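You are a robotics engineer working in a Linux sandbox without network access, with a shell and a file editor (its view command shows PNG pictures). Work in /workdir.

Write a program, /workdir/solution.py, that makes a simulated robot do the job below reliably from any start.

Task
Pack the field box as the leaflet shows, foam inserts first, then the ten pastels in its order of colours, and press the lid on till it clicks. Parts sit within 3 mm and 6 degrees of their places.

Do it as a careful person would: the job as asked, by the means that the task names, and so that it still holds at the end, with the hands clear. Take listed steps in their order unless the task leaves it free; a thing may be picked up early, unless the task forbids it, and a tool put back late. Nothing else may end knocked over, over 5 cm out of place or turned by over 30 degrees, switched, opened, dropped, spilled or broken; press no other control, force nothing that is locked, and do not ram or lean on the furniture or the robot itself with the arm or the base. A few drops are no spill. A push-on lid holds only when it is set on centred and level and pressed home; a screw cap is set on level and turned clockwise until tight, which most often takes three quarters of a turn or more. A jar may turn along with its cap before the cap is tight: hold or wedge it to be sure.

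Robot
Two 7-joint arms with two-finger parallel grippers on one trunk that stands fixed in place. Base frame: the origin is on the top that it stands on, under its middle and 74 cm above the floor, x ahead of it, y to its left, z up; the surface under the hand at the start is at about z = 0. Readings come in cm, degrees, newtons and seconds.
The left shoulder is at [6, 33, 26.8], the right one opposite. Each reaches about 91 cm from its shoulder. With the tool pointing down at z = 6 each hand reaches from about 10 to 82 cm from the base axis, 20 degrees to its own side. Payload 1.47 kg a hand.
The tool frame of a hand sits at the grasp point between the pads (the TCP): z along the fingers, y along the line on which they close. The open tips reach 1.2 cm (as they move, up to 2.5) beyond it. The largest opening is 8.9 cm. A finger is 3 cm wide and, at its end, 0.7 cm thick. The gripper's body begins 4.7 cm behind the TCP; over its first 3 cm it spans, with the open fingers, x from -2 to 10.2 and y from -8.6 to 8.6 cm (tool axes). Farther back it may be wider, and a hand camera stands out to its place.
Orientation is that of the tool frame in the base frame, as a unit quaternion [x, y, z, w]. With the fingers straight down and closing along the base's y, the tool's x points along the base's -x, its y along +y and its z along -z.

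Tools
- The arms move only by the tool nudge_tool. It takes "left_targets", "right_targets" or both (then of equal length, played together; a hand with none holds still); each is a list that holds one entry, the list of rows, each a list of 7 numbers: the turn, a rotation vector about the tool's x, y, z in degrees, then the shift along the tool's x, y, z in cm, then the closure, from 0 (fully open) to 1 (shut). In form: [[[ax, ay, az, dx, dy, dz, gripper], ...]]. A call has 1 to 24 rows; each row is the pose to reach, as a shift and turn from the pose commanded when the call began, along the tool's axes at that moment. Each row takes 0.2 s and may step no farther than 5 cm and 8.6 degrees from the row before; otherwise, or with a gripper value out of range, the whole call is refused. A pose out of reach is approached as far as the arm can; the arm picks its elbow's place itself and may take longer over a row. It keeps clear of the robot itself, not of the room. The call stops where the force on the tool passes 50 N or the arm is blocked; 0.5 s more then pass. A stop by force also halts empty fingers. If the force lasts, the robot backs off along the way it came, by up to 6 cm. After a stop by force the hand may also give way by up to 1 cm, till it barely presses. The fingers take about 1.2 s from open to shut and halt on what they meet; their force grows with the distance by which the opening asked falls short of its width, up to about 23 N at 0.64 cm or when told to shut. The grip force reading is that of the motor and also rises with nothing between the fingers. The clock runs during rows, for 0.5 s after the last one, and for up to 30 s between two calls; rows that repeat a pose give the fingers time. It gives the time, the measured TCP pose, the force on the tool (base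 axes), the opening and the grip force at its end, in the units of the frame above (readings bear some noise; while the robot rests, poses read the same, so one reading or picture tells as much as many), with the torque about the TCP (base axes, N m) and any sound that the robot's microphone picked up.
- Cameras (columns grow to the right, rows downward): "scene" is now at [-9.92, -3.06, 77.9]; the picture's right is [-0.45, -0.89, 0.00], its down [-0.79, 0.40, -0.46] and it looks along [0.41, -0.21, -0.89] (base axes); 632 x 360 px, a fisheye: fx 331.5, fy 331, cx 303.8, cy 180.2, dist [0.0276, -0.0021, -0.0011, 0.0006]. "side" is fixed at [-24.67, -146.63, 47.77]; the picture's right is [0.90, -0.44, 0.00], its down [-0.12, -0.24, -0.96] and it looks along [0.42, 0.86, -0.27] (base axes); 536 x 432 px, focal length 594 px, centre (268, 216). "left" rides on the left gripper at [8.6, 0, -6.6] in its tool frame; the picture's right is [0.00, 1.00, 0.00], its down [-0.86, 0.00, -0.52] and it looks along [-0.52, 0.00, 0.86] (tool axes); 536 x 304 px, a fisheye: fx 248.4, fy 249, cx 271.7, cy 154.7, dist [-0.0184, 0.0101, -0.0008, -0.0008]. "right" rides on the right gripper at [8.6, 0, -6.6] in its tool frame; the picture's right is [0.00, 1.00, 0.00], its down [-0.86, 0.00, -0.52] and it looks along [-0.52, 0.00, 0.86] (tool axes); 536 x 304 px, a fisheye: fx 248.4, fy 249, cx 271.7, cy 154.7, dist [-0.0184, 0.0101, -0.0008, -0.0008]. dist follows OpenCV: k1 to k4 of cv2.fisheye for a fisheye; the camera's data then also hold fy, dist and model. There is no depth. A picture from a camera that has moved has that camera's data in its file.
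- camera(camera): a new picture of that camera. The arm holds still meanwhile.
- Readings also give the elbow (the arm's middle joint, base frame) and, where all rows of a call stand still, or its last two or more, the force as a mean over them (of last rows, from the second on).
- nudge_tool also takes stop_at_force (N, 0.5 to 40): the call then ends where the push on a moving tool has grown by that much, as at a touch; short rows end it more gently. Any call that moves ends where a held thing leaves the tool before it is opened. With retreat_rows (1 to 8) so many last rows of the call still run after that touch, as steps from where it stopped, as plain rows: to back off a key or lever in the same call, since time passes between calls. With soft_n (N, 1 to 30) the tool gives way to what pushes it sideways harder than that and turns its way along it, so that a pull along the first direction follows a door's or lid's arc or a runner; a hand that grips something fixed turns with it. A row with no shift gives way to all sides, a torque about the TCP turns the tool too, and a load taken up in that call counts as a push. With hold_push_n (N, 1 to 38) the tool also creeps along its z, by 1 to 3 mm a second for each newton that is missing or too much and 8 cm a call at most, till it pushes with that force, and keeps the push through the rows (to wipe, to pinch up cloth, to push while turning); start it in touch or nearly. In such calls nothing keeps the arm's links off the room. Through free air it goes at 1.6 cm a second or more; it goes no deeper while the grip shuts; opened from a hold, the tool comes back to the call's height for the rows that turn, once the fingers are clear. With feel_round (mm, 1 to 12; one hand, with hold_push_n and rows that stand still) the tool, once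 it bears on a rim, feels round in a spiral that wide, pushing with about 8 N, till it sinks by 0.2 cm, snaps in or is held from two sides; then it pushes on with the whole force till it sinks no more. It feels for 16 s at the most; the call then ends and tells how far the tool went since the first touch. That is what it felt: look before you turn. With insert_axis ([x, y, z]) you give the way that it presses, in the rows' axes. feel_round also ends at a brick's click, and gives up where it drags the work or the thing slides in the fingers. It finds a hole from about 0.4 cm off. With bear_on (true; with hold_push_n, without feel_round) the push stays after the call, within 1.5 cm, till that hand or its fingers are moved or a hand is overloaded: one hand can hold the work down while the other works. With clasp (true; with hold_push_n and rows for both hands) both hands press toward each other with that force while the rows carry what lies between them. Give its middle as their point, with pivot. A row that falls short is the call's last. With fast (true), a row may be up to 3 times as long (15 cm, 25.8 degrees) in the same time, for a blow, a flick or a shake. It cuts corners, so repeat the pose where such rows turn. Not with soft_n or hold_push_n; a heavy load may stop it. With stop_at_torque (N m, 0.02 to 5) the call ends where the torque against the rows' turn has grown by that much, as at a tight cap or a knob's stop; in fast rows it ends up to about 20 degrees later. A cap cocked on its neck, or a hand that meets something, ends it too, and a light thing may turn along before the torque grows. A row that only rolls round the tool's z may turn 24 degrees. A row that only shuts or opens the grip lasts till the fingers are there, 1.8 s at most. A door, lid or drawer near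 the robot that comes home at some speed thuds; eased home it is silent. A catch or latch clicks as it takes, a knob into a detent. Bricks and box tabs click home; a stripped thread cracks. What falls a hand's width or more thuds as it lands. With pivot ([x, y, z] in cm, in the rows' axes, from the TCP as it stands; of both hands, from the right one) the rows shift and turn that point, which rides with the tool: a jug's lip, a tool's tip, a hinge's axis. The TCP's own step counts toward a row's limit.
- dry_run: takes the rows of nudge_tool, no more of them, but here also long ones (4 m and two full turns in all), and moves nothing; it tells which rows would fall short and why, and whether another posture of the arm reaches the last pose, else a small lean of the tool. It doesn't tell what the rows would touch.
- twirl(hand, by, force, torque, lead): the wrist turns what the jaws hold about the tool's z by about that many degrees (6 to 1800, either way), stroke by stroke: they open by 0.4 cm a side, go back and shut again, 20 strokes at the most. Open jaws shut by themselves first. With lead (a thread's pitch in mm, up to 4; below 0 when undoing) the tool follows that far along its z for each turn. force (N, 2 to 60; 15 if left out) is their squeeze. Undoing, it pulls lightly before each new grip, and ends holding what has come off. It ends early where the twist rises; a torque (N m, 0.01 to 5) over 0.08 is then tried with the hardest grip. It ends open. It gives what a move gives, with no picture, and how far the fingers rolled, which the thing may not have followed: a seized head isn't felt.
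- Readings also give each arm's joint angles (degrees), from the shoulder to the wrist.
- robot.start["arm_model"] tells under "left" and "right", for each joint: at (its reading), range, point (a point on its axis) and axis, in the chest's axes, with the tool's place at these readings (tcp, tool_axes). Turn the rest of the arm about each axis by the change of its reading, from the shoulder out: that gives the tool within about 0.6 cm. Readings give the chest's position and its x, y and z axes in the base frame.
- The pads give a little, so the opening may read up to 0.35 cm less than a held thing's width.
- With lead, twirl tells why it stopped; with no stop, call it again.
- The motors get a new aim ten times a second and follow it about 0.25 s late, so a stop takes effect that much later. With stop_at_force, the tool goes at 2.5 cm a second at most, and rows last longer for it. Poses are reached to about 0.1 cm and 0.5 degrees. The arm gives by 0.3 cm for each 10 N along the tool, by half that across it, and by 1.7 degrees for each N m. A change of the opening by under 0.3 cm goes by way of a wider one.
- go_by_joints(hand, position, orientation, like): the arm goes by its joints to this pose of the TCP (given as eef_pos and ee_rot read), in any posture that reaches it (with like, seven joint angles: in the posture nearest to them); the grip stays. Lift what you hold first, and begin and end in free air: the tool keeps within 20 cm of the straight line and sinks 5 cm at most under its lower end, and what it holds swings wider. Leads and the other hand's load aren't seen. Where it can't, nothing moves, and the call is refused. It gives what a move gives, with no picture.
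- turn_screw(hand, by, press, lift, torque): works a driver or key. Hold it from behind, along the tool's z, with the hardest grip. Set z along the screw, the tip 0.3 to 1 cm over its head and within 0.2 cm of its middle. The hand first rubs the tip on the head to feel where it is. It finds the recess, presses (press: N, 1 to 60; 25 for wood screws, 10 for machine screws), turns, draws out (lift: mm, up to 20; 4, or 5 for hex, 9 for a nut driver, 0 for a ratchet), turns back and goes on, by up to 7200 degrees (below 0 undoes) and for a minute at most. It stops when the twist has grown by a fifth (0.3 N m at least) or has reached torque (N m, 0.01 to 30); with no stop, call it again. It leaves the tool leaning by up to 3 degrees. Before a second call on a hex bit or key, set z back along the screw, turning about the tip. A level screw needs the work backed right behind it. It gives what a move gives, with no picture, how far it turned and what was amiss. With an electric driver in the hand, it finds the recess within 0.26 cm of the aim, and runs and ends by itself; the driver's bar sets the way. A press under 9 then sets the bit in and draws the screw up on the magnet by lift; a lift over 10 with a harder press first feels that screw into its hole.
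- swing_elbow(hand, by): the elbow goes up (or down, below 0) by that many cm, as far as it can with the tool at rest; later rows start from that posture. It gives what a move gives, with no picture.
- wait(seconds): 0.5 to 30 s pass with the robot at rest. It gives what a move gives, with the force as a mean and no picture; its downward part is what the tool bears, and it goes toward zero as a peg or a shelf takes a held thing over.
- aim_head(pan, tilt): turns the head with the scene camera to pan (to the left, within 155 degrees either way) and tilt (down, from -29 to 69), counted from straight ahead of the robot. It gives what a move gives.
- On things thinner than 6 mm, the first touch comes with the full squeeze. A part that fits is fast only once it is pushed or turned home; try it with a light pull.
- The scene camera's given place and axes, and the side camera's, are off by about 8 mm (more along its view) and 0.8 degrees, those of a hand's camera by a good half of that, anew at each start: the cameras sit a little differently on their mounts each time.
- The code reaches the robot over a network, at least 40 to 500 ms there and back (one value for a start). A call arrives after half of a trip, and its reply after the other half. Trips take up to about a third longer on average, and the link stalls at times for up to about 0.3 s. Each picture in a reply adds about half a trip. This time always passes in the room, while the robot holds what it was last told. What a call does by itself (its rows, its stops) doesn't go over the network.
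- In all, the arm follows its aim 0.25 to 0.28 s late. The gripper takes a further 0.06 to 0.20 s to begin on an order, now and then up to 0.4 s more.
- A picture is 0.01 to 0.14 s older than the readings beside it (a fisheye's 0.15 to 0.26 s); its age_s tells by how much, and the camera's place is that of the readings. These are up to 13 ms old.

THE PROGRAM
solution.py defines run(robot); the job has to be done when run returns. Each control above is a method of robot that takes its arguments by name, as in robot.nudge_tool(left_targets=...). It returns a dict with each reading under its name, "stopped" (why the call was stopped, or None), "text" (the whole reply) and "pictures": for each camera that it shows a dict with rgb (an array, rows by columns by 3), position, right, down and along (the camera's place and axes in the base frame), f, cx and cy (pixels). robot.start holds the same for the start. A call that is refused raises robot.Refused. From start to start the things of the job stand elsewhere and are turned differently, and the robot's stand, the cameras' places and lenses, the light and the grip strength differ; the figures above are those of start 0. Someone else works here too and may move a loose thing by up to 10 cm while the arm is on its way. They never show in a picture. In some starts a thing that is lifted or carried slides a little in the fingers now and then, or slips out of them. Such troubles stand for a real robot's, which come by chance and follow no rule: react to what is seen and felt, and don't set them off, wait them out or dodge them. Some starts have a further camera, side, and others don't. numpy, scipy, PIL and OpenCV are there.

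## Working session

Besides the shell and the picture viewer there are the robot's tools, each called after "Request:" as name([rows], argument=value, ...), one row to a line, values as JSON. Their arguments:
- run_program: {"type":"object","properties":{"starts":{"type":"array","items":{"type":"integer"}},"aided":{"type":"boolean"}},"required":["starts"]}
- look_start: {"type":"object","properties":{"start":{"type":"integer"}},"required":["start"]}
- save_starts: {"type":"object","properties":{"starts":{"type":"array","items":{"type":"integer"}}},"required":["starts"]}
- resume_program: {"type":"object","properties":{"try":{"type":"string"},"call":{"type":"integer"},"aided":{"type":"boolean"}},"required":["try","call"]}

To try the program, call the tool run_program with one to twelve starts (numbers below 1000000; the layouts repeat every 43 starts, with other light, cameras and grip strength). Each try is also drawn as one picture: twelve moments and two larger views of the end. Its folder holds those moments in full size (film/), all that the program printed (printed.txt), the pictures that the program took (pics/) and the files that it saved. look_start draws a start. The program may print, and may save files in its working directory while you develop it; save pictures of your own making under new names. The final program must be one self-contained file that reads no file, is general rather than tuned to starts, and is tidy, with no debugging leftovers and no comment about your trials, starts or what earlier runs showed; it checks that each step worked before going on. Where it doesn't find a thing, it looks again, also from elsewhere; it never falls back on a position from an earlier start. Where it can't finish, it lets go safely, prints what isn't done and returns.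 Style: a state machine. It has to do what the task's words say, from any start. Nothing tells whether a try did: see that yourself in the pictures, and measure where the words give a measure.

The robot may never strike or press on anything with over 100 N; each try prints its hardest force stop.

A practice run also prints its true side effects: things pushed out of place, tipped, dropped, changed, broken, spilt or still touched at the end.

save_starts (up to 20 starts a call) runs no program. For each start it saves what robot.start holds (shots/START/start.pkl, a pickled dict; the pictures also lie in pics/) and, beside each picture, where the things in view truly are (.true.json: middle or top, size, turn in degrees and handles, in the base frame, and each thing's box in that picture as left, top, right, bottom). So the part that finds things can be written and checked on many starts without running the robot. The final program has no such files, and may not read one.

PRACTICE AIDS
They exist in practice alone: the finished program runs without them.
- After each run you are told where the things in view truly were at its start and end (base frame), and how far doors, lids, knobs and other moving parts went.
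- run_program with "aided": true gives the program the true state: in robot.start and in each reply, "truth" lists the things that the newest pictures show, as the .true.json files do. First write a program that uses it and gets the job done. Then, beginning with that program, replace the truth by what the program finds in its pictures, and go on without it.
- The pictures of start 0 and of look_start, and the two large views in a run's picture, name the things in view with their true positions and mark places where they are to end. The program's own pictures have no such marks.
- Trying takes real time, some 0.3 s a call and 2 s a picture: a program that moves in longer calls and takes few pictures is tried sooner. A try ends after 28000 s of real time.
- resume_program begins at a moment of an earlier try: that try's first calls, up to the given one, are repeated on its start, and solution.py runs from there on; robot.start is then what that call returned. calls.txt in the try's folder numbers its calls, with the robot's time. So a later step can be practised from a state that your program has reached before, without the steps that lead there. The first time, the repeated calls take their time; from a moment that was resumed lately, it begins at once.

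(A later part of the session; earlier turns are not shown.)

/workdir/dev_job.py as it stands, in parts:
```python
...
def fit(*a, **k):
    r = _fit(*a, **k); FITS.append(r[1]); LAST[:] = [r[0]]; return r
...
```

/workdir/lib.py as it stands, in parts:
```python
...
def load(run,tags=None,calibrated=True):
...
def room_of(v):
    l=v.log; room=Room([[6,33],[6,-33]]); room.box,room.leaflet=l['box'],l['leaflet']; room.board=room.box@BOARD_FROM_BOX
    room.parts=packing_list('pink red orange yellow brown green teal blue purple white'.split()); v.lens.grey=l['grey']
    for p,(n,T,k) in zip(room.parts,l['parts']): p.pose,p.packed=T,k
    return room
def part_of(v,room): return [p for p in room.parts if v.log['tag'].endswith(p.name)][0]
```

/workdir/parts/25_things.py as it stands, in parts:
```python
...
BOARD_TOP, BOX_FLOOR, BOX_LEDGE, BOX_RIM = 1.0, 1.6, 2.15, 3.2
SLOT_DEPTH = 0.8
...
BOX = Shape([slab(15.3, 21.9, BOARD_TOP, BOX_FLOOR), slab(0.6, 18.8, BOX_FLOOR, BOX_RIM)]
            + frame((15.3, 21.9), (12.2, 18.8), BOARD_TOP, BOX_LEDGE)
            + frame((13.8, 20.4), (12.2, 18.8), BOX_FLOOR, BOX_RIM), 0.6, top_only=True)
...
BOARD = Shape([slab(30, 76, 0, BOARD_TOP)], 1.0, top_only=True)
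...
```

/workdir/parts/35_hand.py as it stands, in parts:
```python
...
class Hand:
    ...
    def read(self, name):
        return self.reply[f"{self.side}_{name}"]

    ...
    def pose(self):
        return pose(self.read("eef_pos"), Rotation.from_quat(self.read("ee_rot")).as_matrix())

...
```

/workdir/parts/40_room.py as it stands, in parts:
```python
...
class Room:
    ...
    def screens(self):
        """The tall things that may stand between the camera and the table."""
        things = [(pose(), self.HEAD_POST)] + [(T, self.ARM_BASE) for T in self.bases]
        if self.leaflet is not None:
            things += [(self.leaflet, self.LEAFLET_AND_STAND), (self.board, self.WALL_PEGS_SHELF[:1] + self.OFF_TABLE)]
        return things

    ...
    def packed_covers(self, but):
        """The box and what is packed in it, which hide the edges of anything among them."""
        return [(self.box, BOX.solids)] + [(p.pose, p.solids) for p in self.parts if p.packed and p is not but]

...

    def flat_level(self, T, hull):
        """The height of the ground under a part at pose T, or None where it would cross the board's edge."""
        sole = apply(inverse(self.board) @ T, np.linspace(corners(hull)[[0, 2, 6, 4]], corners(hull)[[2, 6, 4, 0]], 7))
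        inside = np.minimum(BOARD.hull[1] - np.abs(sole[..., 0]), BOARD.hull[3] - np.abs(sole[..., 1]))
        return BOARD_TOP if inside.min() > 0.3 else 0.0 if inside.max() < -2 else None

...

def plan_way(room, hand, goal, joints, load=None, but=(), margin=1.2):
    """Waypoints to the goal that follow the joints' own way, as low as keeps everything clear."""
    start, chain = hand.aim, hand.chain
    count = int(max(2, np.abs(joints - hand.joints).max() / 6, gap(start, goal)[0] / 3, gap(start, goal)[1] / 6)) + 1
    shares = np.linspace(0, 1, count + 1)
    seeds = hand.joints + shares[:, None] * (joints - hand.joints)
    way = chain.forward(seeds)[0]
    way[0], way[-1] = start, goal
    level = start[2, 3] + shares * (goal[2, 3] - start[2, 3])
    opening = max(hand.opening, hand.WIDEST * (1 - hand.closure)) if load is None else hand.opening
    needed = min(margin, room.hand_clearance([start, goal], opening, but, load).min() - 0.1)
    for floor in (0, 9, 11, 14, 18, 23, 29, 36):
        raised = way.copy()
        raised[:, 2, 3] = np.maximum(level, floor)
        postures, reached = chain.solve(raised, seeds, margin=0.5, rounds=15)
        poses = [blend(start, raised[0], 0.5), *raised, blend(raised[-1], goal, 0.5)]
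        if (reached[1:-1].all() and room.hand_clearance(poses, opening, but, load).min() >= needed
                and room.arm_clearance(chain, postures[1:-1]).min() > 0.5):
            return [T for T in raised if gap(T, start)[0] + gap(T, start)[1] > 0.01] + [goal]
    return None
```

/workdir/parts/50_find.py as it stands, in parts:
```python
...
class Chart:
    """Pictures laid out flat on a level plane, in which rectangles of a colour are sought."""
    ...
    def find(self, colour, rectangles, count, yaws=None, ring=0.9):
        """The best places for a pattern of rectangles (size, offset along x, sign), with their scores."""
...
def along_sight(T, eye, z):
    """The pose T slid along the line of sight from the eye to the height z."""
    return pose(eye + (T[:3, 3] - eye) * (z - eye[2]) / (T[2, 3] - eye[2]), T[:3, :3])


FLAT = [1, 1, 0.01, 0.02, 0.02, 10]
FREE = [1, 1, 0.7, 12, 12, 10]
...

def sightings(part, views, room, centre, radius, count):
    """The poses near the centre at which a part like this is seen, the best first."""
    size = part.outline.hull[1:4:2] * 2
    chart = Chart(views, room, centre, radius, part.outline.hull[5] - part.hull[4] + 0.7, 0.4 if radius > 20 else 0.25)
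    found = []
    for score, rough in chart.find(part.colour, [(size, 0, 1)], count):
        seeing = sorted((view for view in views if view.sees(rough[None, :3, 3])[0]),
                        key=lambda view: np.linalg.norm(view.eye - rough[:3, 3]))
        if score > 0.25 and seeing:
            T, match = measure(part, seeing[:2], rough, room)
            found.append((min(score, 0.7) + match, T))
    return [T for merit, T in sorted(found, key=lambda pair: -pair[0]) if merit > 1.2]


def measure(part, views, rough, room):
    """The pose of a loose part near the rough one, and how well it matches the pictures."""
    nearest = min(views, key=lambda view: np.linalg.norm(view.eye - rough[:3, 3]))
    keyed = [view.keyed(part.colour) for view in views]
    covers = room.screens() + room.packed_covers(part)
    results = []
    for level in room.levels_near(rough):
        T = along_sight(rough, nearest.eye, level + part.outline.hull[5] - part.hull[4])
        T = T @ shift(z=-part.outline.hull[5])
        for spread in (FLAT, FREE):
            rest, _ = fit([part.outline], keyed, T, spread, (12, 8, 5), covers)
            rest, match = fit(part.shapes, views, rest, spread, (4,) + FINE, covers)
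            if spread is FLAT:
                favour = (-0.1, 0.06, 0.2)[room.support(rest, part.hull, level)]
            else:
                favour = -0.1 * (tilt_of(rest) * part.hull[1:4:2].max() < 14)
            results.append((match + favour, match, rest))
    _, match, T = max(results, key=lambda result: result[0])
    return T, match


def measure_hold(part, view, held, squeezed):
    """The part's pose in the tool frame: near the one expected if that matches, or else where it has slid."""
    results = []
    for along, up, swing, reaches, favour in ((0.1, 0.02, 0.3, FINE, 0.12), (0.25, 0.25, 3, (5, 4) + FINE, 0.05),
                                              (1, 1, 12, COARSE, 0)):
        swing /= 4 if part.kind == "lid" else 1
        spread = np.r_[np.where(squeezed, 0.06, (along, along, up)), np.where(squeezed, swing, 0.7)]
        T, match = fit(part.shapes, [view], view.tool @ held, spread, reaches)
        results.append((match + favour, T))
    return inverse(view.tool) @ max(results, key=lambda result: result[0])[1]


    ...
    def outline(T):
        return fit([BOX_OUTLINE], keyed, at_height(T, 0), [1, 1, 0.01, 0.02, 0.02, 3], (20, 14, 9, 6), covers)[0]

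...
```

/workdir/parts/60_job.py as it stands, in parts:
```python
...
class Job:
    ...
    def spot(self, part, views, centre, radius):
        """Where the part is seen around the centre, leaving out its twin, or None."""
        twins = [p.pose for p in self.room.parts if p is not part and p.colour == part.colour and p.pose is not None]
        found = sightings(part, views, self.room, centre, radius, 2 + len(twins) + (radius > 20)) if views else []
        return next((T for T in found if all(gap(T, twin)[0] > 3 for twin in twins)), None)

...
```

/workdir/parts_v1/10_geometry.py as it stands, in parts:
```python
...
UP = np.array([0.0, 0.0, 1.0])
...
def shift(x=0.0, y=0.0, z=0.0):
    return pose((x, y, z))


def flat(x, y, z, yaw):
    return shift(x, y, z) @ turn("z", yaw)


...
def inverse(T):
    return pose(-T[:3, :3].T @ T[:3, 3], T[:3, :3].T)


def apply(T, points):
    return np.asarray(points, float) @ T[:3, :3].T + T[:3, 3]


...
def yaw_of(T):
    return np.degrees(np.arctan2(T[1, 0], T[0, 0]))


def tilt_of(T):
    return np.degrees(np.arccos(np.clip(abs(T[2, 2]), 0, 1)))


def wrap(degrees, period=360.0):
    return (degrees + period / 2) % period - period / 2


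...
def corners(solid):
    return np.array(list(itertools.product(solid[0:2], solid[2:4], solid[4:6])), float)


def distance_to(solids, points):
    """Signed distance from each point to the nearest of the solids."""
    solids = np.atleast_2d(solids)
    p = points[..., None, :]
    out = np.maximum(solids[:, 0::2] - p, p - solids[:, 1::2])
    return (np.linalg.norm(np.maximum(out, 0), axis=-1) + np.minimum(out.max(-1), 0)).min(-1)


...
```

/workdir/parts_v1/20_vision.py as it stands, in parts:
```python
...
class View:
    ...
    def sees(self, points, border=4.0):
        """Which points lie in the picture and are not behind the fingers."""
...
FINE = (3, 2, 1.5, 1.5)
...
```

```bash
cd /workdir && cat build.sh dev_common.py dev_job.py lib.py mkresume.py tr.sh ev.sh; cat t21.py t22.py t23.py t24.py t9.py; ls runs
```

```text
#!/bin/bash
# build.sh [final | stop-name]
cd /workdir
if [ "$1" = final ]; then cat parts/*.py > solution.py; else (cat parts/*.py dev_common.py; echo "STOP = '$1'"; cat dev_job.py) > solution.py; fi
python3 -c "import solution" && rm -rf __pycache__


# ---- development harness ----
import pickle, traceback, time as _time
np.set_printoptions(precision=2, suppress=True, linewidth=170)
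LOG = []
TRUTH = []
class Spy:
    def __init__(s, robot): s.r = robot; s.start = robot.start; s.Refused = robot.Refused; s.t = 0; s.n = 0; s.lines = []
    def __getattr__(s, name):
        def call(**kw):
            s.n += 1
            try: r = getattr(s.r, name)(**kw)
            except s.r.Refused as e:
                s.lines.append(f'{s.n} {name} REFUSED {e}'); raise
            if r.get('truth') is not None and name == 'camera': TRUTH[:] = r['truth']
            s.t = r.get('time_s', s.t)
            o = {k: v for k, v in kw.items() if 'targets' not in k and k not in ('position', 'orientation', 'like', 'hand')}
            extra = {k: v for k, v in r.items() if not k.startswith(('left_', 'right_', 'chest', 'head', 'right joints', 'left joints', 'stopped ', 'stops so')) and k not in ('text', 'truth', 'pictures', 'time_s', 'taken') and v is not None}
            if name not in ('camera', 'wait') or extra:
                s.lines.append(f"{s.n} {s.t} {name[:5]} {o or ''} p{r.get('right_eef_pos')} f{r.get('right_mean force', r.get('right_force'))} w{r.get('right_grip_width')} m{r.get('right_moment')} {str(extra or '')[:110]}")
            return r
        return call
SPY = [None]
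def say(*a):
    SPY[0].lines.append('# ' + ' '.join(str(x) for x in a))
_look = Hand.look
TAG = ['']
def _spy_look(self):
    v = _look(self)
    LOG.append(dict(n=SPY[0].n, tag=TAG[0], tool=v.tool, opening=v.opening, error=v.lens.error.copy(), truth=list(TRUTH)))
    SPY[0].lines.append(f'{SPY[0].n} look #{len(LOG) - 1} {TAG[0]}')
    return v
Hand.look = _spy_look
def harness(robot, body):
    SPY[0] = Spy(robot)
    try: body(SPY[0])
    except Exception:
        SPY[0].lines.append(traceback.format_exc()); print('CRASH', traceback.format_exc()[-600:])
    start = dict(SPY[0].start); start.pop('truth', None)
    start['pictures'] = {n: {k: v for k, v in p.items() if k != 'rgb'} for n, p in start['pictures'].items()}
    tool = pose(start['right_eef_pos'], Rotation.from_quat(start['right_ee_rot']).as_matrix())
    pickle.dump(dict(log=LOG, pic=start['pictures']['right'], tool=tool, start=start), open('log.pkl', 'wb'))
    open('trace.txt', 'w').write('\n'.join(SPY[0].lines) + '\n')
def true_box():
    ts = list(TRUTH) + list(SPY[0].start.get('truth', []))
    return [t for t in ts if 'field box' in t['name']][0], [t for t in ts if 'leaflet' in t['name']][0]
def true_pose(t, z=None):
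    return flat(t['centre'][0], t['centre'][1], t['centre'][2] if z is None else z, t['yaw'] + 90)
_fit = fit
FITS = []; LAST = []
def fit(*a, **k):
    r = _fit(*a, **k); FITS.append(r[1]); LAST[:] = [r[0]]; return r
def rel(T, U): return untwist(inverse(U) @ T)
def true_of(job):
    p = job.part
    if p is None: return None
    c = [t for t in TRUTH if (p.colour if p.kind == 'pastel' else p.kind) in t['name']]
    return c
_missed = HoleSearch.missed
MISS = [0]
def _m(self, o, c):
    _missed(self, o, c); MISS[0] += 1; say('MISS at', o, 'contact', c, 'next', self.best())
HoleSearch.missed = _m
def _run(self, state=None):
    state = state or self.clear_the_view; n = 0; self.events = []
    while state is not None:
        name = state.__name__; TAG[0] = name + ' ' + (self.part.name if self.part else '')
        say('=====', TAG[0]); FITS.clear(); t0 = _time.process_time(); first = len(LOG)
        before = None if self.held is None else self.held.copy()
        state = state(); n += 1
        info = f'-> {state and state.__name__} cpu {_time.process_time() - t0:.1f} fits {np.array(FITS[-4:])}'
        p = self.part
        if name == 'approach' and p.pose is not None and self.grasp:
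            g = self.grasp
            info += f' pose {p.pose[:3, 3]} yaw {yaw_of(p.pose):.1f} tilt {tilt_of(p.pose):.1f} grasp w{g.width} o{g.opening:.1f} d{g.direct} lean {tilt_of(g.tool):.0f} at {g.tool[:2, 3]} q {self.hand.joints} true {[(t["centre"], t["yaw"], t["tilt"]) for t in true_of(self)]}'
        if name in ('take_aim', 'set_down') and self.held is not None:
            info += f' held {rel(self.held, inverse(self.grasp.tool))} est {(self.hand.pose @ self.held)[:3, 3]} true {[t["centre"] for t in true_of(self)]}'
        if name == 'check_contents': info += f' all {np.array(FITS)}'
        if name == 'check_part' and p.pose is not None: info += f' at {rel(LAST[0], self.target)}'
        for l in LOG[first:]:
            l.update(held=self.held, held0=before, parts=[(q.name, q.pose, q.packed) for q in self.room.parts], box=self.room.box, board=self.room.board, leaflet=self.room.leaflet, grey=self.hand.lens.grey, target=getattr(self, 'target', None))
        say(info)
        if state is not None and (state.__name__ in ('look_again', 'dropped', 'set_down', 'withdraw') or state.__name__ == 'survey' and n > 5 or name == 'take_aim' and state.__name__ == 'carry'):
            self.events.append(f"{p.colour}:{name}>{state.__name__}")
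        if STOP and p is not None and p.name.startswith(STOP): break
        if n > 400 or STOP and len(self.events) > 3: break
    print('t', SPY[0].t, 'looks', len(LOG), 'misses', MISS[0], ' '.join(self.events))
Job.run = _run
def run(robot): harness(robot, lambda r: Job(r).run())
import pickle,time,glob,os,json
for f in sorted(glob.glob('/workdir/parts/*.py')): exec(compile(open(f).read(),f,'exec'))
from plan import things
np.set_printoptions(precision=2,suppress=True,linewidth=170)
def load(run,tags=None,calibrated=True):
    run=glob.glob(f'/workdir/runs/{run}')[0]
    D=pickle.load(open(run+'/log.pkl','rb')); lens=Lens(D['pic'],D['tool'])
    if calibrated: lens.error=D['log'][-1]['error'].copy()
    out=[]; files=sorted(glob.glob(run+"/pics/*_right.png"),key=lambda f:int(os.path.basename(f).split("_")[0]))[1:]
    for i,l in enumerate(D['log']):
        if tags is None or i in tags or any(isinstance(t,str) and l['tag'].startswith(t) for t in tags):
            rgb=cv2.imread(files[i])[...,::-1]
            v=View(rgb,l['tool'],l['opening'],lens); v.log=l; v.i=i; out.append(v)
    return out
def true_pose(t, z=None): return flat(t['centre'][0], t['centre'][1], t['centre'][2] if z is None else z, t['yaw'] + 90)
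def tr(s,name): return [t for t in things(s%43) if name in t['name']]
def overlay(v,items=(),s=2,gain=1.,reach=1.5,covers=(),crop=None):
    im=cv2.resize(np.clip(v.rgb[...,::-1]*gain,0,255).astype(np.uint8),None,fx=s,fy=s,interpolation=cv2.INTER_CUBIC)
    for shape,T in items:
        eye=apply(inverse(T),v.eye); vis=~hidden_by(shape.solids,eye,shape.points+0.01*(shape.upper+shape.lower))
        for p in v.project(apply(T,shape.points[vis])): cv2.circle(im,tuple(((p+.5)*s-.5).round().astype(int).tolist()),1 if s>1.5 else 0,(255,0,255),-1)
        P,n,uv,_=find_edges(v,shape,T,reach,covers)
        if len(P):
            r=((v.project(apply(T,P))-uv)*n).sum(1)
            for p,e in zip(uv,r): cv2.circle(im,tuple(((p+.5)*s-.5).round().astype(int).tolist()),1 if s>1.5 else 0,(0,255,0) if abs(e)<.8 else (0,0,255),-1)
    if crop is not None: im=im[int(crop[1]*s):int(crop[3]*s),int(crop[0]*s):int(crop[2]*s)].copy()
    cv2.putText(im,str(getattr(v,'i','')),(3,14),0,.5,(0,255,255),1)
    return im
def grid(ims,cols,name='v/m.png'):
    ims=list(ims); ims+= [ims[0]*0]*(-len(ims)%cols)
    cv2.imwrite('/workdir/'+name,np.vstack([np.hstack(ims[i:i+cols]) for i in range(0,len(ims),cols)]))
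def room_of(v):
    l=v.log; room=Room([[6,33],[6,-33]]); room.box,room.leaflet=l['box'],l['leaflet']; room.board=room.box@BOARD_FROM_BOX
    room.parts=packing_list('pink red orange yellow brown green teal blue purple white'.split()); v.lens.grey=l['grey']
    for p,(n,T,k) in zip(room.parts,l['parts']): p.pose,p.packed=T,k
    return room
def part_of(v,room): return [p for p in room.parts if v.log['tag'].endswith(p.name)][0]
# mkresume.py run look_index state : appends a resume entry to solution.py
import sys,pickle,glob,base64,zlib,numpy as np
run,i,state=sys.argv[1],int(sys.argv[2]),sys.argv[3]
D=pickle.load(open(f'/workdir/runs/{run}/log.pkl','rb')); l=D['log'][i]
start=D.get('start')
if start is None:
    start=pickle.load(open(f"/workdir/shots/{run.split('start')[1]}/start.pkl",'rb'))
    for p in start['pictures'].values(): p.pop('rgb',None)
    start.pop('truth',None)
blob=base64.b64encode(zlib.compress(pickle.dumps(dict(l=l,start=start)))).decode()
open('/workdir/solution.py','a').write(f'''
import base64, zlib
SAVED = pickle.loads(zlib.decompress(base64.b64decode("{blob}")))
def resumed(r):
    now = r.start; l = SAVED['l']; r.start = SAVED['start']
    job = Job(r)
    now = r.wait(seconds=0.5)
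    for h in (job.hand, job.idle):
        h.reply = now; h.aim = h.pose; h.closure = 1 - h.opening / h.WIDEST
    job.hand.lens.error = l['error'].copy(); job.hand.lens.grey = l['grey']
    room = job.room; room.box, room.leaflet = l['box'], l['leaflet']; room.board = l.get('board', room.box @ BOARD_FROM_BOX); room.idle_hand = job.idle.pose
    room.parts = packing_list([n.split()[0] for n, _, _ in l['parts'][2:12]])
    for p, (n, T, k) in zip(room.parts, l['parts']): p.pose, p.packed = T, k
    job.part = next((p for p in room.parts if l['tag'].endswith(p.name)), None)
    job.run(job.{state})
def run(robot): harness(robot, resumed)
''')
print('call',l['n'])
#!/bin/bash
# tr.sh run from-pattern count
f=$(ls -d /workdir/runs/$1)/trace.txt
awk -v p="$2" -v k="${4:-1}" '$0~p{c++} c>=k{print}' $f | head -${3:-60} | sed -E "s/'stopped': 'stopped in row/STOP row/; s/\(the readings are from after the stop\)//; s/the commanded pose[^']*//; s/, /,/g" | cut -c1-${W:-230}
#!/bin/bash
# ev.sh run : the state lines around events
grep -E '^# (=====|->|MISS|FAIL)' /workdir/runs/$1/trace.txt | awk '/=====/{h=$3" "$4; next} /MISS|FAIL/{print h, $0; next} {if (h ~ /^(take_aim|carry|pick|set_down|check_part|dropped)/ && $3 !~ /^(choose_part|take_aim|carry)$/ || $3 ~ /look_again|dropped/) print h, $0}' | sed -E 's/cpu [0-9.]+ //; s/# //; s/, /,/g; s/ +/ /g; s/\[ /[/g' | cut -c1-${W:-190}
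exec(open('lib.py').read())
import sys
ims=[]
_fit=fit
def fit(shapes,views,T,spread,*a,**k):
    r=_fit(shapes,views,T,spread,*a,**k)
    if not shapes[0].outline_only and r[1]>0.3: print('   ', 'FLAT' if spread is FLAT else 'FREE', r[0][:3,3], round(tilt_of(r[0]),1), round(r[1],2))
    return r
_find=Chart.find
def find(self,*a,**k):
    r=_find(self,*a,**k); print('  chart',[(round(float(s),2),T[:2,3]) for s,T in r]); return r
Chart.find=find
for a in sys.argv[1:]:
    run,i=a.split(':'); v=load(run,[int(i)])[0]
    room=room_of(v); p=part_of(v,room); l=v.log
    ts=[t for t in l['truth'] if (p.colour if p.kind=='pastel' else p.kind) in t['name']]
    t=min(ts,key=lambda t:np.linalg.norm(np.array(t['centre'])[:2]-v.tool[:2,3]))
    print(v.i,p.name,t['centre'],t['tilt'])
    est=p.pose if p.pose is not None else true_pose(t)
    s=sightings(p,[v],room,est[:3,3],6+p.hull[3],2)
    ims+= [overlay(v,[(p.shapes[0],s[0] if s else est)],1.5,gain=1.5)]
grid(ims,2)
exec(open('lib.py').read())
import sys
for run in sys.argv[1:]:
    L=pickle.load(open(f'runs/{run}/log.pkl','rb'))['log']; E=[]
    for i,l in enumerate(L):
        if not l['tag'].startswith('take_aim') or l['held'] is None or l['target'] is None: continue
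        est=l['tool']@l['held']; name=l['tag'].split()[1]
        key='insert' if 'insert' in l['tag'] else name
        t=min([t for t in l['truth'] if key in t['name']],key=lambda t:np.linalg.norm(np.array(t['centre'])-est[:3,3]))
        b=[t for t in l['truth'] if 'field box' in t['name']][0]
        R=l['tool'][:3,:3]
        ep=np.r_[(est[:3,3]-t['centre'])[:2],0]; eb=np.r_[l['box'][:2,3]-b['centre'][:2],0]
        if 'pastel' in l['tag']:
            ins=min([t for t in l['truth'] if 'insert' in t['name']],key=lambda t:abs(apply(inverse(l['box']),t['centre'])[0]-apply(inverse(l['box']),l['target'][:3,3])[0]))
            P=min([T for n,T,k in l['parts'][:2]],key=lambda T:np.linalg.norm(T[:2,3]-ins['centre'][:2])); eb=np.r_[P[:2,3]-ins['centre'][:2],0]
        E.append(np.r_[ep[:2],eb[:2],((ep-eb)@R)[:2]])
    E=np.array(E); print(run,len(E),'part',np.median(E[:,:2],0),'place',np.median(E[:,2:4],0),'rel tool',np.median(E[:,4:],0),'\n   x',E[:,4],'\n   y',E[:,5])
exec(open('lib.py').read())
import sys
V=[]
for run in sys.argv[1:]:
    prev=None
    for v in load(run,['take_aim']):
        l=v.log
        if 'pastel' not in l['tag'] or l['held0'] is None: continue
        t=[t for t in l['truth'] if l['tag'].split()[1] in t['name']][0]
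        v.true=np.array(t['centre']); v.run=run; v.t=t
        v.sq=np.abs(inverse(l['held0'])[:3,1])>0.7
        if prev is None or v.i>prev+1: V.append(v)
        prev=v.i
def err(v,T): return (T[:3,3]-v.true)@v.tool[:3,:3]
P=np.array([err(v,v.tool@v.log['held0']) for v in V]); print('prior',np.median(P,0),'\n x',P[:,0],'\n z',P[:,2])
for d in (0,0.03,0.06):
  S=Shape([slab(4.6-d,1.8-d,-0.9+d/2,0.9-d/2)],0.2)
  for along,up,swing in ((.1,.02,.3),(.25,.06,.5),(.25,.25,.5),(.25,.25,3)):
    E=[]
    for v in V:
        spread=np.r_[np.where(v.sq,.06,(along,along,up)),np.where(v.sq,swing,.7)]
        T,m=fit([S],[v],v.tool@v.log['held0'],spread,(5,4)+FINE)
        E.append(np.r_[err(v,T),m])
    E=np.array(E); med=np.median(E,0)
    print(d,along,up,swing,'median',med,'mad',np.median(np.abs(E-med),0)[:3],'p90',np.percentile(np.abs(E-med),90,axis=0)[:3],[np.round(np.median(E[[v.run==r for v in V],0]),2).item() for r in sys.argv[1:]])
exec(open('lib.py').read())
import sys
ims=[]
for run in sys.argv[1:]:
    prev=None
    for v in load(run,['take_aim','set_down']):
        l=v.log
        if l['held0'] is None: continue
        room=room_of(v); p=part_of(v,room)
        if p.kind!='pastel': continue
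        t=[t for t in l['truth'] if p.colour in t['name']][0]
        sq=np.abs(inverse(l['held0'])[:3,1])>0.7
        T0=v.tool@l['held0']; T=v.tool@measure_hold(p,v,l['held0'],sq)
        e0,e=[(X[:3,3]-t['centre'])@v.tool[:3,:3] for X in (T0,T)]
        if np.abs(e0).max()>.17 or np.abs(e).max()>.17:
            print(run,v.i,l['tag'],'prior',e0,'fit',e,'tilt',round(tilt_of(T0)),round(tilt_of(T)),t['tilt'],t['foot_top_z'])
            c=v.project(T[None,:3,3])[0]; c=(270,200); crop=(int(c[0])-70,int(c[1])-70,int(c[0])+70,int(c[1])+70)
            ims.append(overlay(v,[(PASTEL,T)],2.5,gain=1.8,crop=crop))
grid(ims,5)
exec(open('lib.py').read())
import sys
ORDER='pink red orange yellow brown green teal blue purple white'.split()
class R: pass
def setup(s):
    r=R(); r.start=pickle.load(open(f'shots/{s}/start.pkl','rb')); hand=Hand(r,'right')
    room=Room([[6,33],[6,-33]]); pilot=Pilot(hand,room)
    room.box=true_pose(tr(s,'field box')[0],0); room.board=room.box@BOARD_FROM_BOX
    room.leaflet=true_pose(tr(s,'leaflet')[0],0)@shift(-9.65)@turn('y',30)@shift(-.25,0,.55)
    room.parts=packing_list(ORDER); foams=tr(s,'foam')
    for i,p in enumerate(room.parts):
        c=foams[i:i+1] if i<2 else tr(s,p.colour if p.kind=='pastel' else 'lid')
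        if not c: continue
        t=c[0]; T=true_pose(t); tilt=min(t['tilt']%90,90-t['tilt']%90)
        if tilt>1:
            b=apply(inverse(room.board),T[:3,3]); out=np.array([np.sign(b[0]),0,0]) if 15-abs(b[0])<38-abs(b[1]) else np.array([0,np.sign(b[1]),0])
            ax=np.cross(UP,room.board[:3,:3]@out); T=pose(T[:3,3],Rotation.from_rotvec(ax*tilt,degrees=True).as_matrix()@T[:3,:3])
        p.pose=T@shift(z=-(p.hull[4]+p.hull[5])/2)
    return pilot
if __name__=='__main__':
  n=0;t0=time.time()
  for s in range(int(sys.argv[1]),43,2):
    pilot=setup(s); room=pilot.room; out=[]
    for p in room.parts:
        if p.pose is None: out.append('?'+p.name); continue
        g=choose_grasp(pilot,p); r=np.linalg.norm(p.pose[:2,3]-[6,-33])
        if g is None: out.append(f'NONE {p.name} r{r:.0f}')
        elif not g.direct:
            tool=p.pose@g.tool; pilot.hand.reply=dict(right_eef_pos=tool[:3,3],right_ee_rot=Rotation.from_matrix(tool[:3,:3]).as_quat())
            T=free_spot(pilot,p,inverse(g.tool),g.opening); g2=None
            if T is not None: p.pose=T; g2=choose_grasp(pilot,p)
            out.append(f'{p.colour} r{r:.0f}'+('' if g2 is not None and g2.direct else ' NOSPOT' if T is None else ' NOREGRASP'))
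        p.pose=room.place_of(p); p.packed=True
    if out: print(s,'; '.join(out))
  print(time.time()-t0)
002_start1
005_start0
006_start5
006_start9
007_start0
008_start10
008_start14
009_start12
009_start14
009_start2
009_start27
009_start33
009_start41
010_start33
011_start33
012_start33
013_start33
014_start33
015_start10
015_start14
015_start20
015_start26
015_start39
015_start41
```

```bash
cd /workdir && python3 t21.py 015_start10:13 015_start39:13 015_start26:49 015_start26:51; cat plan.py | head -30; ./tr.sh 015_start10 '===== approach front' 30
```

```text
13 front foam insert [24.0, -26.3, 1.8] 0
  chart [(0.81, array([ 27.28, -26.05])), (0.49, array([ 22.03, -29.55]))]
13 front foam insert [21.0, -22.7, 1.4] 6
  chart [(1.49, array([ 20.14, -21.37])), (0.4, array([ 28.89, -25.87]))]
    FREE [ 20.51 -21.87   1.56] 5.2 0.47
    FREE [ 20.51 -21.87   1.56] 5.2 0.47
    FREE [ 29.   -24.4    2.51] 9.8 0.34
49 teal pastel [16.8, -28.7, 1.8] 24
  chart [(0.94, array([ 16.88, -28.5 ])), (0.35, array([ 17.88, -30.  ]))]
    FLAT [ 16.98 -28.91   0.88] 0.0 0.6
    FREE [ 16.85 -28.71   1.51] 21.9 1.0
    FLAT [ 16.87 -28.65   1.88] 0.0 0.87
    FREE [ 16.86 -28.72   1.48] 19.9 0.91
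    FLAT [ 18.27 -30.34   0.88] 0.0 0.5
    FREE [ 18.25 -30.33   1.04] 3.3 0.46
    FLAT [ 18.13 -30.18   1.88] 0.0 0.5
    FREE [ 18.2  -30.19   1.88] 3.1 0.48
51 teal pastel [16.8, -28.7, 1.8] 24
  chart [(0.9, array([ 17.88, -28.75])), (0.28, array([ 18.88, -30.25]))]
    FLAT [ 16.66 -28.69   0.88] 0.0 0.49
    FREE [ 17.04 -28.72   1.1 ] 2.3 0.52
    FLAT [ 18.52 -28.71   1.88] 0.0 0.43
    FREE [ 18.66 -30.12   2.11] 2.0 0.4
import json,pickle,cv2,numpy as np
COL=dict(green=(0,160,0),teal=(160,160,0),blue=(200,50,0),purple=(160,0,120),white=(255,255,255),pink=(200,160,255),red=(0,0,220),orange=(0,130,255),yellow=(0,230,230),brown=(20,60,110))
def things(s):
    out=[]
    for c in ('scene','right','left','side'):
        try: j=json.load(open(f'shots/{s}/pics/000_{c}.true.json'))
        except: continue
        for t in j['things']:
            if not any(o['name']==t['name'] and o['centre']==t['centre'] for o in out): out.append(t)
    return out
if __name__=='__main__':
  tiles=[]
  S=3.2
  for s in range(44):
    im=np.full((300,400,3),(170,200,215),np.uint8)
    P=lambda x,y:(int((38-y)*S),int((85-x)*S))
    T=things(s)
    order=lambda t:0 if 'board' in t['name'] else 2 if 'pastel' in t['name'] else 1
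    for t in sorted(T,key=order):
        a=np.radians(t['yaw']);u=np.array([np.cos(a),np.sin(a)]);v=np.array([-u[1],u[0]])
        c=np.array(t['centre'][:2]);q=[c+i*u*t['size'][0]/2+j*v*t['size'][1]/2 for i,j in((1,1),(1,-1),(-1,-1),(-1,1))]
        n=t['name']
        col=COL.get(n.split()[0],{'foam':(30,30,30),'acrylic':(220,200,150),'field':(80,160,220),'packing':(140,140,140),'leaflet':(240,240,240)}.get(n.split()[0]))
        cv2.fillPoly(im,[np.array([P(*p) for p in q])],col)
        if t['tilt']>1: cv2.putText(im,str(t['tilt']),P(*c),0,0.4,(255,0,255),1)
    for p in((6,33),(6,-33),(0,0)): cv2.circle(im,P(*p),20,(0,0,0),1)
    cv2.putText(im,f'{s} n={len(T)}',(5,20),0,0.6,(0,0,0),2)
    cv2.rectangle(im,(0,0),(399,299),(0,0,0))
    tiles.append(im)
  for k in range(3):
# ===== approach front foam insert
60 152.9 nudge  p[26.18,-26.11,12.29] f[-0.1,-0.7,-0.7] w6.26 m[0.04,0.0,0.02] 
61 152.9 dry_r  pNone fNone wNone mNone {'every row is in reach': ''}
63 look #13 approach front foam insert
# -> look_again cpu 1.0 fits [0.1  0.1  0.11 0.11] pose [ 24.08 -26.25   1.8 ] yaw 5.7 tilt 0.0 grasp w5.2 o6.3 dTrue lean 12 at [0.47 0.  ] q [-39.  -57.1  55.1 161.1  41.8  79.6 -26.4] true [([41.0,-24.9,2.4],-90.0,0),([24.0,-26
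# ===== look_again front foam insert
64 158.7 nudge  p[25.34,-26.5,20.23] f[-0.9,0.5,-0.5] w8.91 m[-0.01,0.01,-0.01] 
66 look #14 look_again front foam insert
# -> choose_part cpu 1.8 fits [0.18 0.   0.19 0.02]
# ===== choose_part front foam insert
# -> approach cpu 0.0 fits []
# ===== approach front foam insert
67 165.4 nudge  p[26.08,-26.09,12.36] f[-0.5,0.5,0.2] w6.29 m[-0.02,0.0,-0.02] 
68 165.4 dry_r  pNone fNone wNone mNone {'every row is in reach': ''}
70 look #15 approach front foam insert
# -> look_again cpu 1.1 fits [0.16 0.09 0.17 0.11] pose [ 24.   -26.28   1.8 ] yaw 5.7 tilt 0.0 grasp w5.2 o6.3 dTrue lean 12 at [0.47 0.  ] q [-36.3 -54.7  52.7 161.5  39.6  77.8 -24.3] true [([41.0,-24.9,2.4],-90.0,0),([24.0,-26
# ===== look_again front foam insert
71 171.3 nudge  p[25.34,-26.47,20.28] f[0.7,-0.3,-0.2] w8.87 m[-0.02,-0.01,0.01] 
73 look #16 look_again front foam insert
# -> choose_part cpu 1.9 fits [0.18 0.02 0.17 0.03]
# ===== choose_part front foam insert
# -> approach cpu 0.0 fits []
# ===== approach front foam insert
74 177.9 nudge  p[26.11,-26.11,12.41] f[-0.3,0.8,0.3] w6.29 m[-0.01,0.02,-0.02] 
75 177.9 dry_r  pNone fNone wNone mNone {'every row is in reach': ''}
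77 look #17 approach front foam insert
# -> look_again cpu 1.3 fits [0.19 0.11 0.21 0.11] pose [ 24.   -26.25   1.8 ] yaw 5.7 tilt 0.0 grasp w5.2 o6.3 dTrue lean 12 at [0.47 0.  ] q [-33.6 -52.4  50.4 161.9  37.5  75.9 -22.4] true [([41.0,-24.9,2.4],-90.0,0),([24.0,-26
# ===== look_again front foam insert
78 183.8 nudge  p[25.22,-26.38,20.32] f[-0.2,0.4,-0.1] w8.89 m[0.04,-0.04,-0.04] 
80 look #18 look_again front foam insert
```

View /workdir/v/m.png

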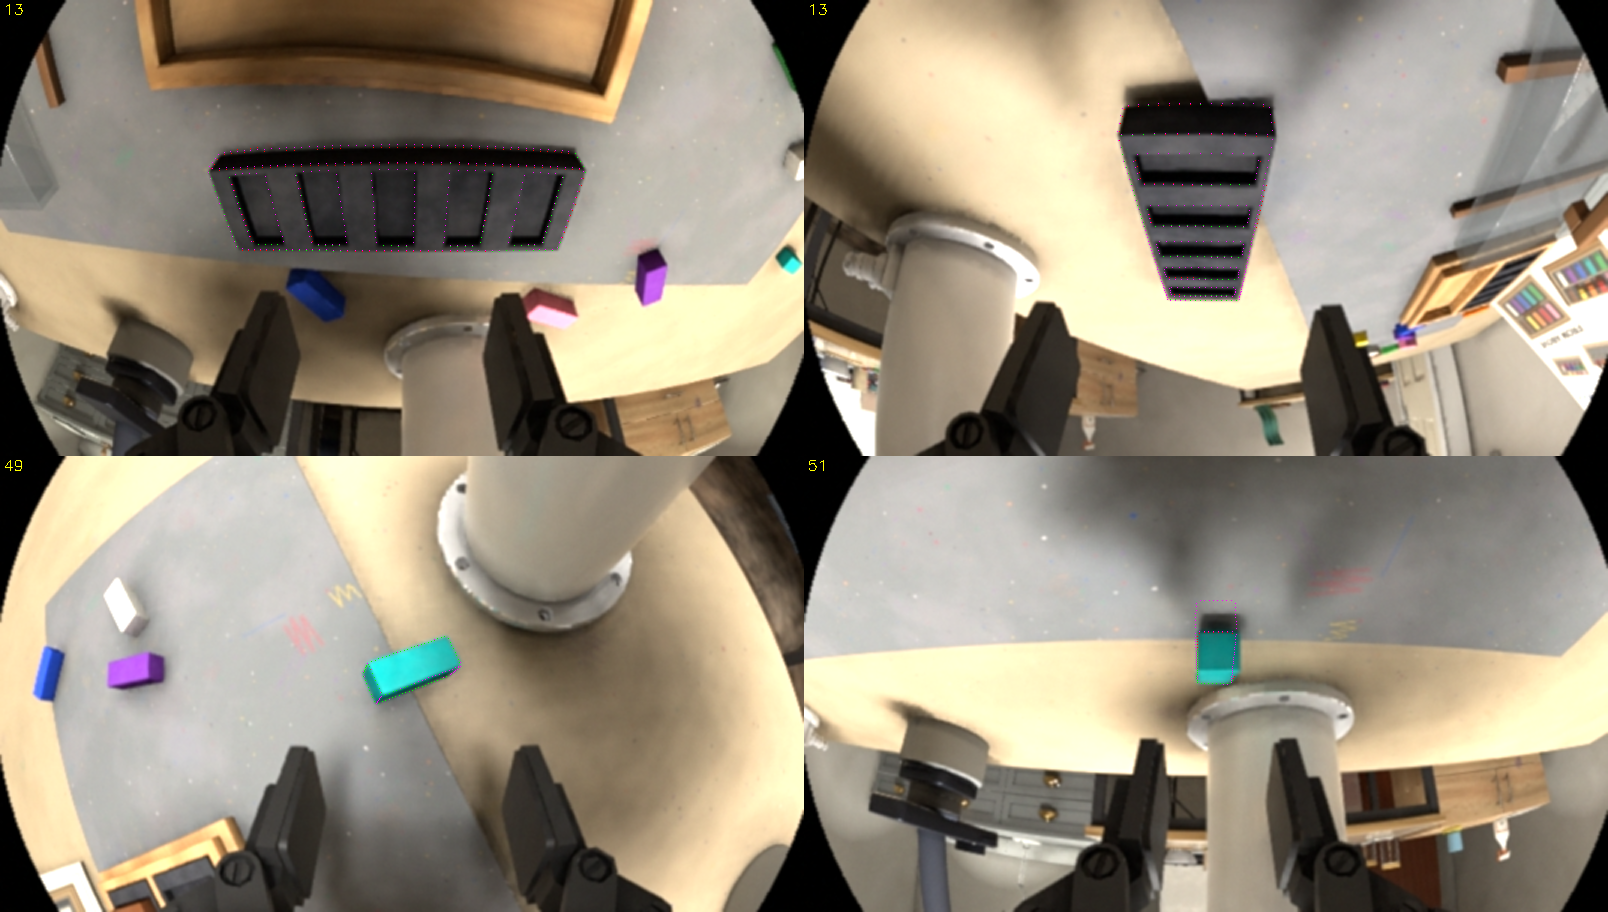

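```bash
cd /workdir && cp -r parts parts_v2 && python3 - <<'E'
import re
p='parts/50_find.py'; s=open(p).read()
a=s.index('def sightings('); b=s.index('def measure_hold(')
s=s[:a]+'''def sightings(part, views, room, centre, radius, count):
    """The poses near the centre at which a part like this is seen, the best first."""
    if part.pose is not None:
        T, match = measure(part, views, part.pose, room, coarse=False)
        if match > 0.75:
            return [T]
    top = part.outline.hull[5]
    chart = Chart(views, room, centre, radius, top - part.hull[4] + 0.7, 0.4 if radius > 20 else 0.25)
    found = []
    for score, rough in chart.find(part.colour, [(part.outline.hull[1:4:2] * 2, 0, 1)], count):
        seeing = sorted((view for view in views if view.sees(rough[None, :3, 3])[0]),
                        key=lambda view: np.linalg.norm(view.eye - rough[:3, 3]))
        if score > 0.25 and seeing:
            T, match = measure(part, seeing[:2], rough @ shift(z=-top), room)
            found.append((min(score, 0.7) + match, T))
    return [T for merit, T in sorted(found, key=lambda pair: -pair[0]) if merit > 1.2]


def measure(part, views, rough, room, coarse=True):
    """The pose of a loose part near the rough one, and how well it matches the pictures.

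    Each way in which the part may rest there is tried, and is favoured over a pose fitted freely."""
    eye, hull = views[0].eye, part.hull
    keyed = [view.keyed(part.colour) for view in views if coarse]
    covers = room.screens() + room.packed_covers(part)
    scale = max(1.0, 25 / np.linalg.norm(eye - rough[:3, 3]))

    def laid(T, level):
        for _ in range(3):
            rest = room.leaning(T, hull) if level is None else flat(*T[:2, 3], level - hull[4], yaw_of(T))
            T = along_sight(T, eye, rest[2, 3])
        return pose(T[:3, 3], rest[:3, :3])

    def near(T, spread):
        return fit([part.outline], keyed, T, spread, (12 * scale, 8, 5), covers)[0] if coarse else T

    results, starts = [], [rough]
    for level in room.levels_near(rough):
        starts.append(laid(rough, level))
        T, _ = fit(part.shapes, views, laid(near(starts[-1], FLAT), level), FLAT, (4 * scale, 4, 3), covers)
        T, match = fit(part.shapes, views, laid(T, level), FLAT, FINE, covers)
        results.append((match + (-0.1, 0.06, 0.2)[room.support(T, hull, level)], match, T))
    for T in starts[coarse:]:
        T, match = fit(part.shapes, views, near(T, FREE), FREE, (4,) + FINE, covers)
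        results.append((match - 0.1 * (tilt_of(T) * hull[1:4:2].max() < 14), match, T))
    _, match, T = max(results, key=lambda result: result[0])
    return T, match


'''+s[b:]
open(p,'w').write(s)

p='parts/40_room.py'; s=open(p).read()
a=s.index('    def flat_level('); b=s.index('def plan_way(')
s=s[:a]+'''    def on_board(self, T, hull):
        """How far inside the board's edge the points of a part's sole lie."""
        sole = np.vstack([np.linspace(a, b, 7) for a, b in itertools.combinations(corners(hull)[::2], 2)])
        return (BOARD.hull[1:4:2] - np.abs(apply(inverse(self.board) @ T, sole)[:, :2])).min(1)

    def flat_level(self, T, hull):
        """The height of the ground under a part at pose T, or None where it would be near the board's edge."""
        inside = self.on_board(T, hull)
        return BOARD_TOP if inside.min() > 0.3 else 0.0 if inside.max() < -2 else None

    def leaning(self, T, hull):
        """The pose T tipped over the board's nearest edge till the part touches the table."""
        local = apply(inverse(self.board), T[:3, 3])
        beyond = np.abs(local[:2]) - BOARD.hull[1:4:2]
        outward = self.board[:3, beyond.argmax()] * np.sign(local[beyond.argmax()])
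        axis = np.cross(UP, outward)
        upright = Rotation.align_vectors([UP], [T[:3, 2]])[0].as_matrix() @ T[:3, :3]
        extent, angle = np.abs(outward @ upright)[:2] @ hull[1:4:2], 0.2
        for _ in range(6):
            overhang = (max(beyond.max(), 0) + hull[4] * np.sin(angle)) / np.cos(angle)
            angle = np.arcsin(BOARD_TOP / max(extent + overhang, 1.3))
        z = BOARD_TOP - overhang * np.sin(angle) - hull[4] * np.cos(angle)
        return pose((*T[:2, 3], z), Rotation.from_rotvec(angle * axis).as_matrix() @ upright)

    def levels_near(self, T, hull):
        """The heights of the surfaces on which a part near this place may lie; None for the board's edge."""
        board, box = (apply(inverse(place), T[:3, 3]) * [1, 1, 0] for place in (self.board, self.box))
        inside = self.on_board(T, hull)
        in_box = distance_to(BOX.hull, box + 2 * UP) < 1.5
        at_rails = distance_to(self.RAILS, board + UP) < 7
        levels = ((0.0, inside.max() < 3), (BOARD_TOP, np.median(inside) > -3),
                  (None, np.median(inside) < 1.5 and inside.max() > -1.5), (self.RAILS[0][5], at_rails),
                  (BOX_FLOOR, in_box), (BOX_RIM - SLOT_DEPTH, in_box), (BOX_RIM, in_box))
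        return [level for level, possible in levels if possible]

    def support(self, T, hull, level):
        """How a part at pose T would rest at this level: 2 squarely, 1 overhanging, 0 not at all."""
        inside = self.on_board(T, hull)
        if level is None:
            return 2 * int(np.median(inside) < 0.3 and inside.max() > 0)
        sole = apply(T, np.vstack([np.linspace(a, b, 7) for a, b in itertools.combinations(corners(hull)[::2], 2)]))
        if distance_to(BOX.hull, apply(inverse(self.box), sole * [1, 1, 0] + 2 * UP)).min() < -0.5:
            return int(level >= BOX_FLOOR)
        if distance_to(self.RAILS, apply(inverse(self.board), sole * [1, 1, 0] + UP)).min() < 1:
            return 1
        if level > BOARD_TOP:
            return 0
        if level == 0:
            return 2 if inside.max() < -0.4 else int(inside.max() < 0.15)
        return 2 if np.median(inside) > 0.8 else int(np.median(inside) > -0.1)


'''+s[b:]
open(p,'w').write(s)
p='parts/50_find.py'; s=open(p).read()
s=s.replace('room.levels_near(rough)','room.levels_near(rough, hull)')
open(p,'w').write(s)
E
cat > t25.py <<'E'
# approach / look_again views: error of spot() vs truth, prior = the pose logged with the look before
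exec(open('lib.py').read())
import sys
E=[];t0=time.time()
for run in sys.argv[1:]:
    L=pickle.load(open(f'runs/{run}/log.pkl','rb'))['log']; seen=set(); n=0
    for v in load(run,['approach','look_again']):
        room=room_of(v); p=part_of(v,room); l=v.log
        ts=[t for t in l['truth'] if (p.colour if p.kind=='pastel' else p.kind) in t['name']]
        if not ts: continue
        t=min(ts,key=lambda t:np.linalg.norm(np.array(t['centre'])[:2]-v.tool[:2,3]))
        key=(p.name,l['tag'],tuple(v.tool[:3,3].round(0)))
        if key in seen: continue
        seen.add(key)
        prior=dict((n,T) for n,T,k in L[v.i-1]['parts'])[p.name] if l['tag'].startswith('approach') else None
        p.pose=prior; c=np.array(t['centre'])
        s=sightings(p,[v],room,c if prior is None else prior[:3,3],(13 if prior is None else 6)+p.hull[3],2)
        if not s: print(run,v.i,l['tag'],'NONE',t['centre'],t['tilt']); continue
        T=s[0]; e=apply(T,[0,0,(p.hull[4]+p.hull[5])/2])-c; tt=min(t['tilt']%90,90-t['tilt']%90)
        E.append(np.r_[e,tilt_of(T)-tt])
        if np.abs(e).max()>.25 or abs(tilt_of(T)-tt)>2 or tt>1: print(run,v.i,l['tag'],'err',e,'tilt',round(tilt_of(T),1),tt,'dyaw',round(wrap(yaw_of(T)-t['yaw'],90),1))
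E=np.abs(E); print(len(E),np.median(E,0),np.percentile(E,90,axis=0),time.time()-t0)
E
(python3 t25.py 012_start33 015_start10 015_start14 015_start39 > o1.txt 2>&1 &) ; python3 t25.py 015_start20 015_start26 015_start41 > o2.txt 2>&1; sleep 5; cat o1.txt o2.txt
```

```text
015_start20 10 approach back foam insert err [-0.07  0.02 -0.01] tilt 4.1 4 dyaw 0.5
015_start20 13 approach front foam insert err [-0.01 -0.01  0.  ] tilt 6.0 6 dyaw 0.6
015_start20 51 approach blue pastel err [ 0.36 -0.16 -0.02] tilt 0.0 0 dyaw -39.1
015_start26 13 approach front foam insert err [ 0.01 -0.01 -0.04] tilt 5.3 5 dyaw 0.6
015_start26 48 approach teal pastel err [ 0.04 -0.02 -0.1 ] tilt 22.6 24 dyaw -1.7
015_start26 49 approach teal pastel err [ 0.05  0.03 -0.09] tilt 22.7 24 dyaw -0.0
015_start26 50 approach teal pastel err [ 0.05 -0.02 -0.09] tilt 22.8 24 dyaw -0.4
015_start26 51 approach teal pastel err [ 0.37 -0.06 -0.1 ] tilt 42.6 24 dyaw 3.2
015_start26 52 look_again teal pastel err [-0.29 -0.01 -0.54] tilt 23.0 24 dyaw -0.2
015_start26 53 approach teal pastel err [ 0.23 -0.   -0.15] tilt 41.2 24 dyaw 1.2
015_start26 54 look_again teal pastel err [-0.22  0.04 -0.44] tilt 23.1 24 dyaw -0.5
015_start26 57 approach teal pastel err [ 0.11  0.07 -0.05] tilt 23.5 24 dyaw -0.5
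015_start41 10 approach back foam insert err [ 0.06 -0.04 -0.04] tilt 4.7 5 dyaw 0.4
015_start41 61 approach lid err [ 0.05 -0.01  0.04] tilt 4.6 4 dyaw -0.2
61 [0.03 0.02 0.02 0.  ] [0.11 0.06 0.09 0.91] 39.94662594795227
```

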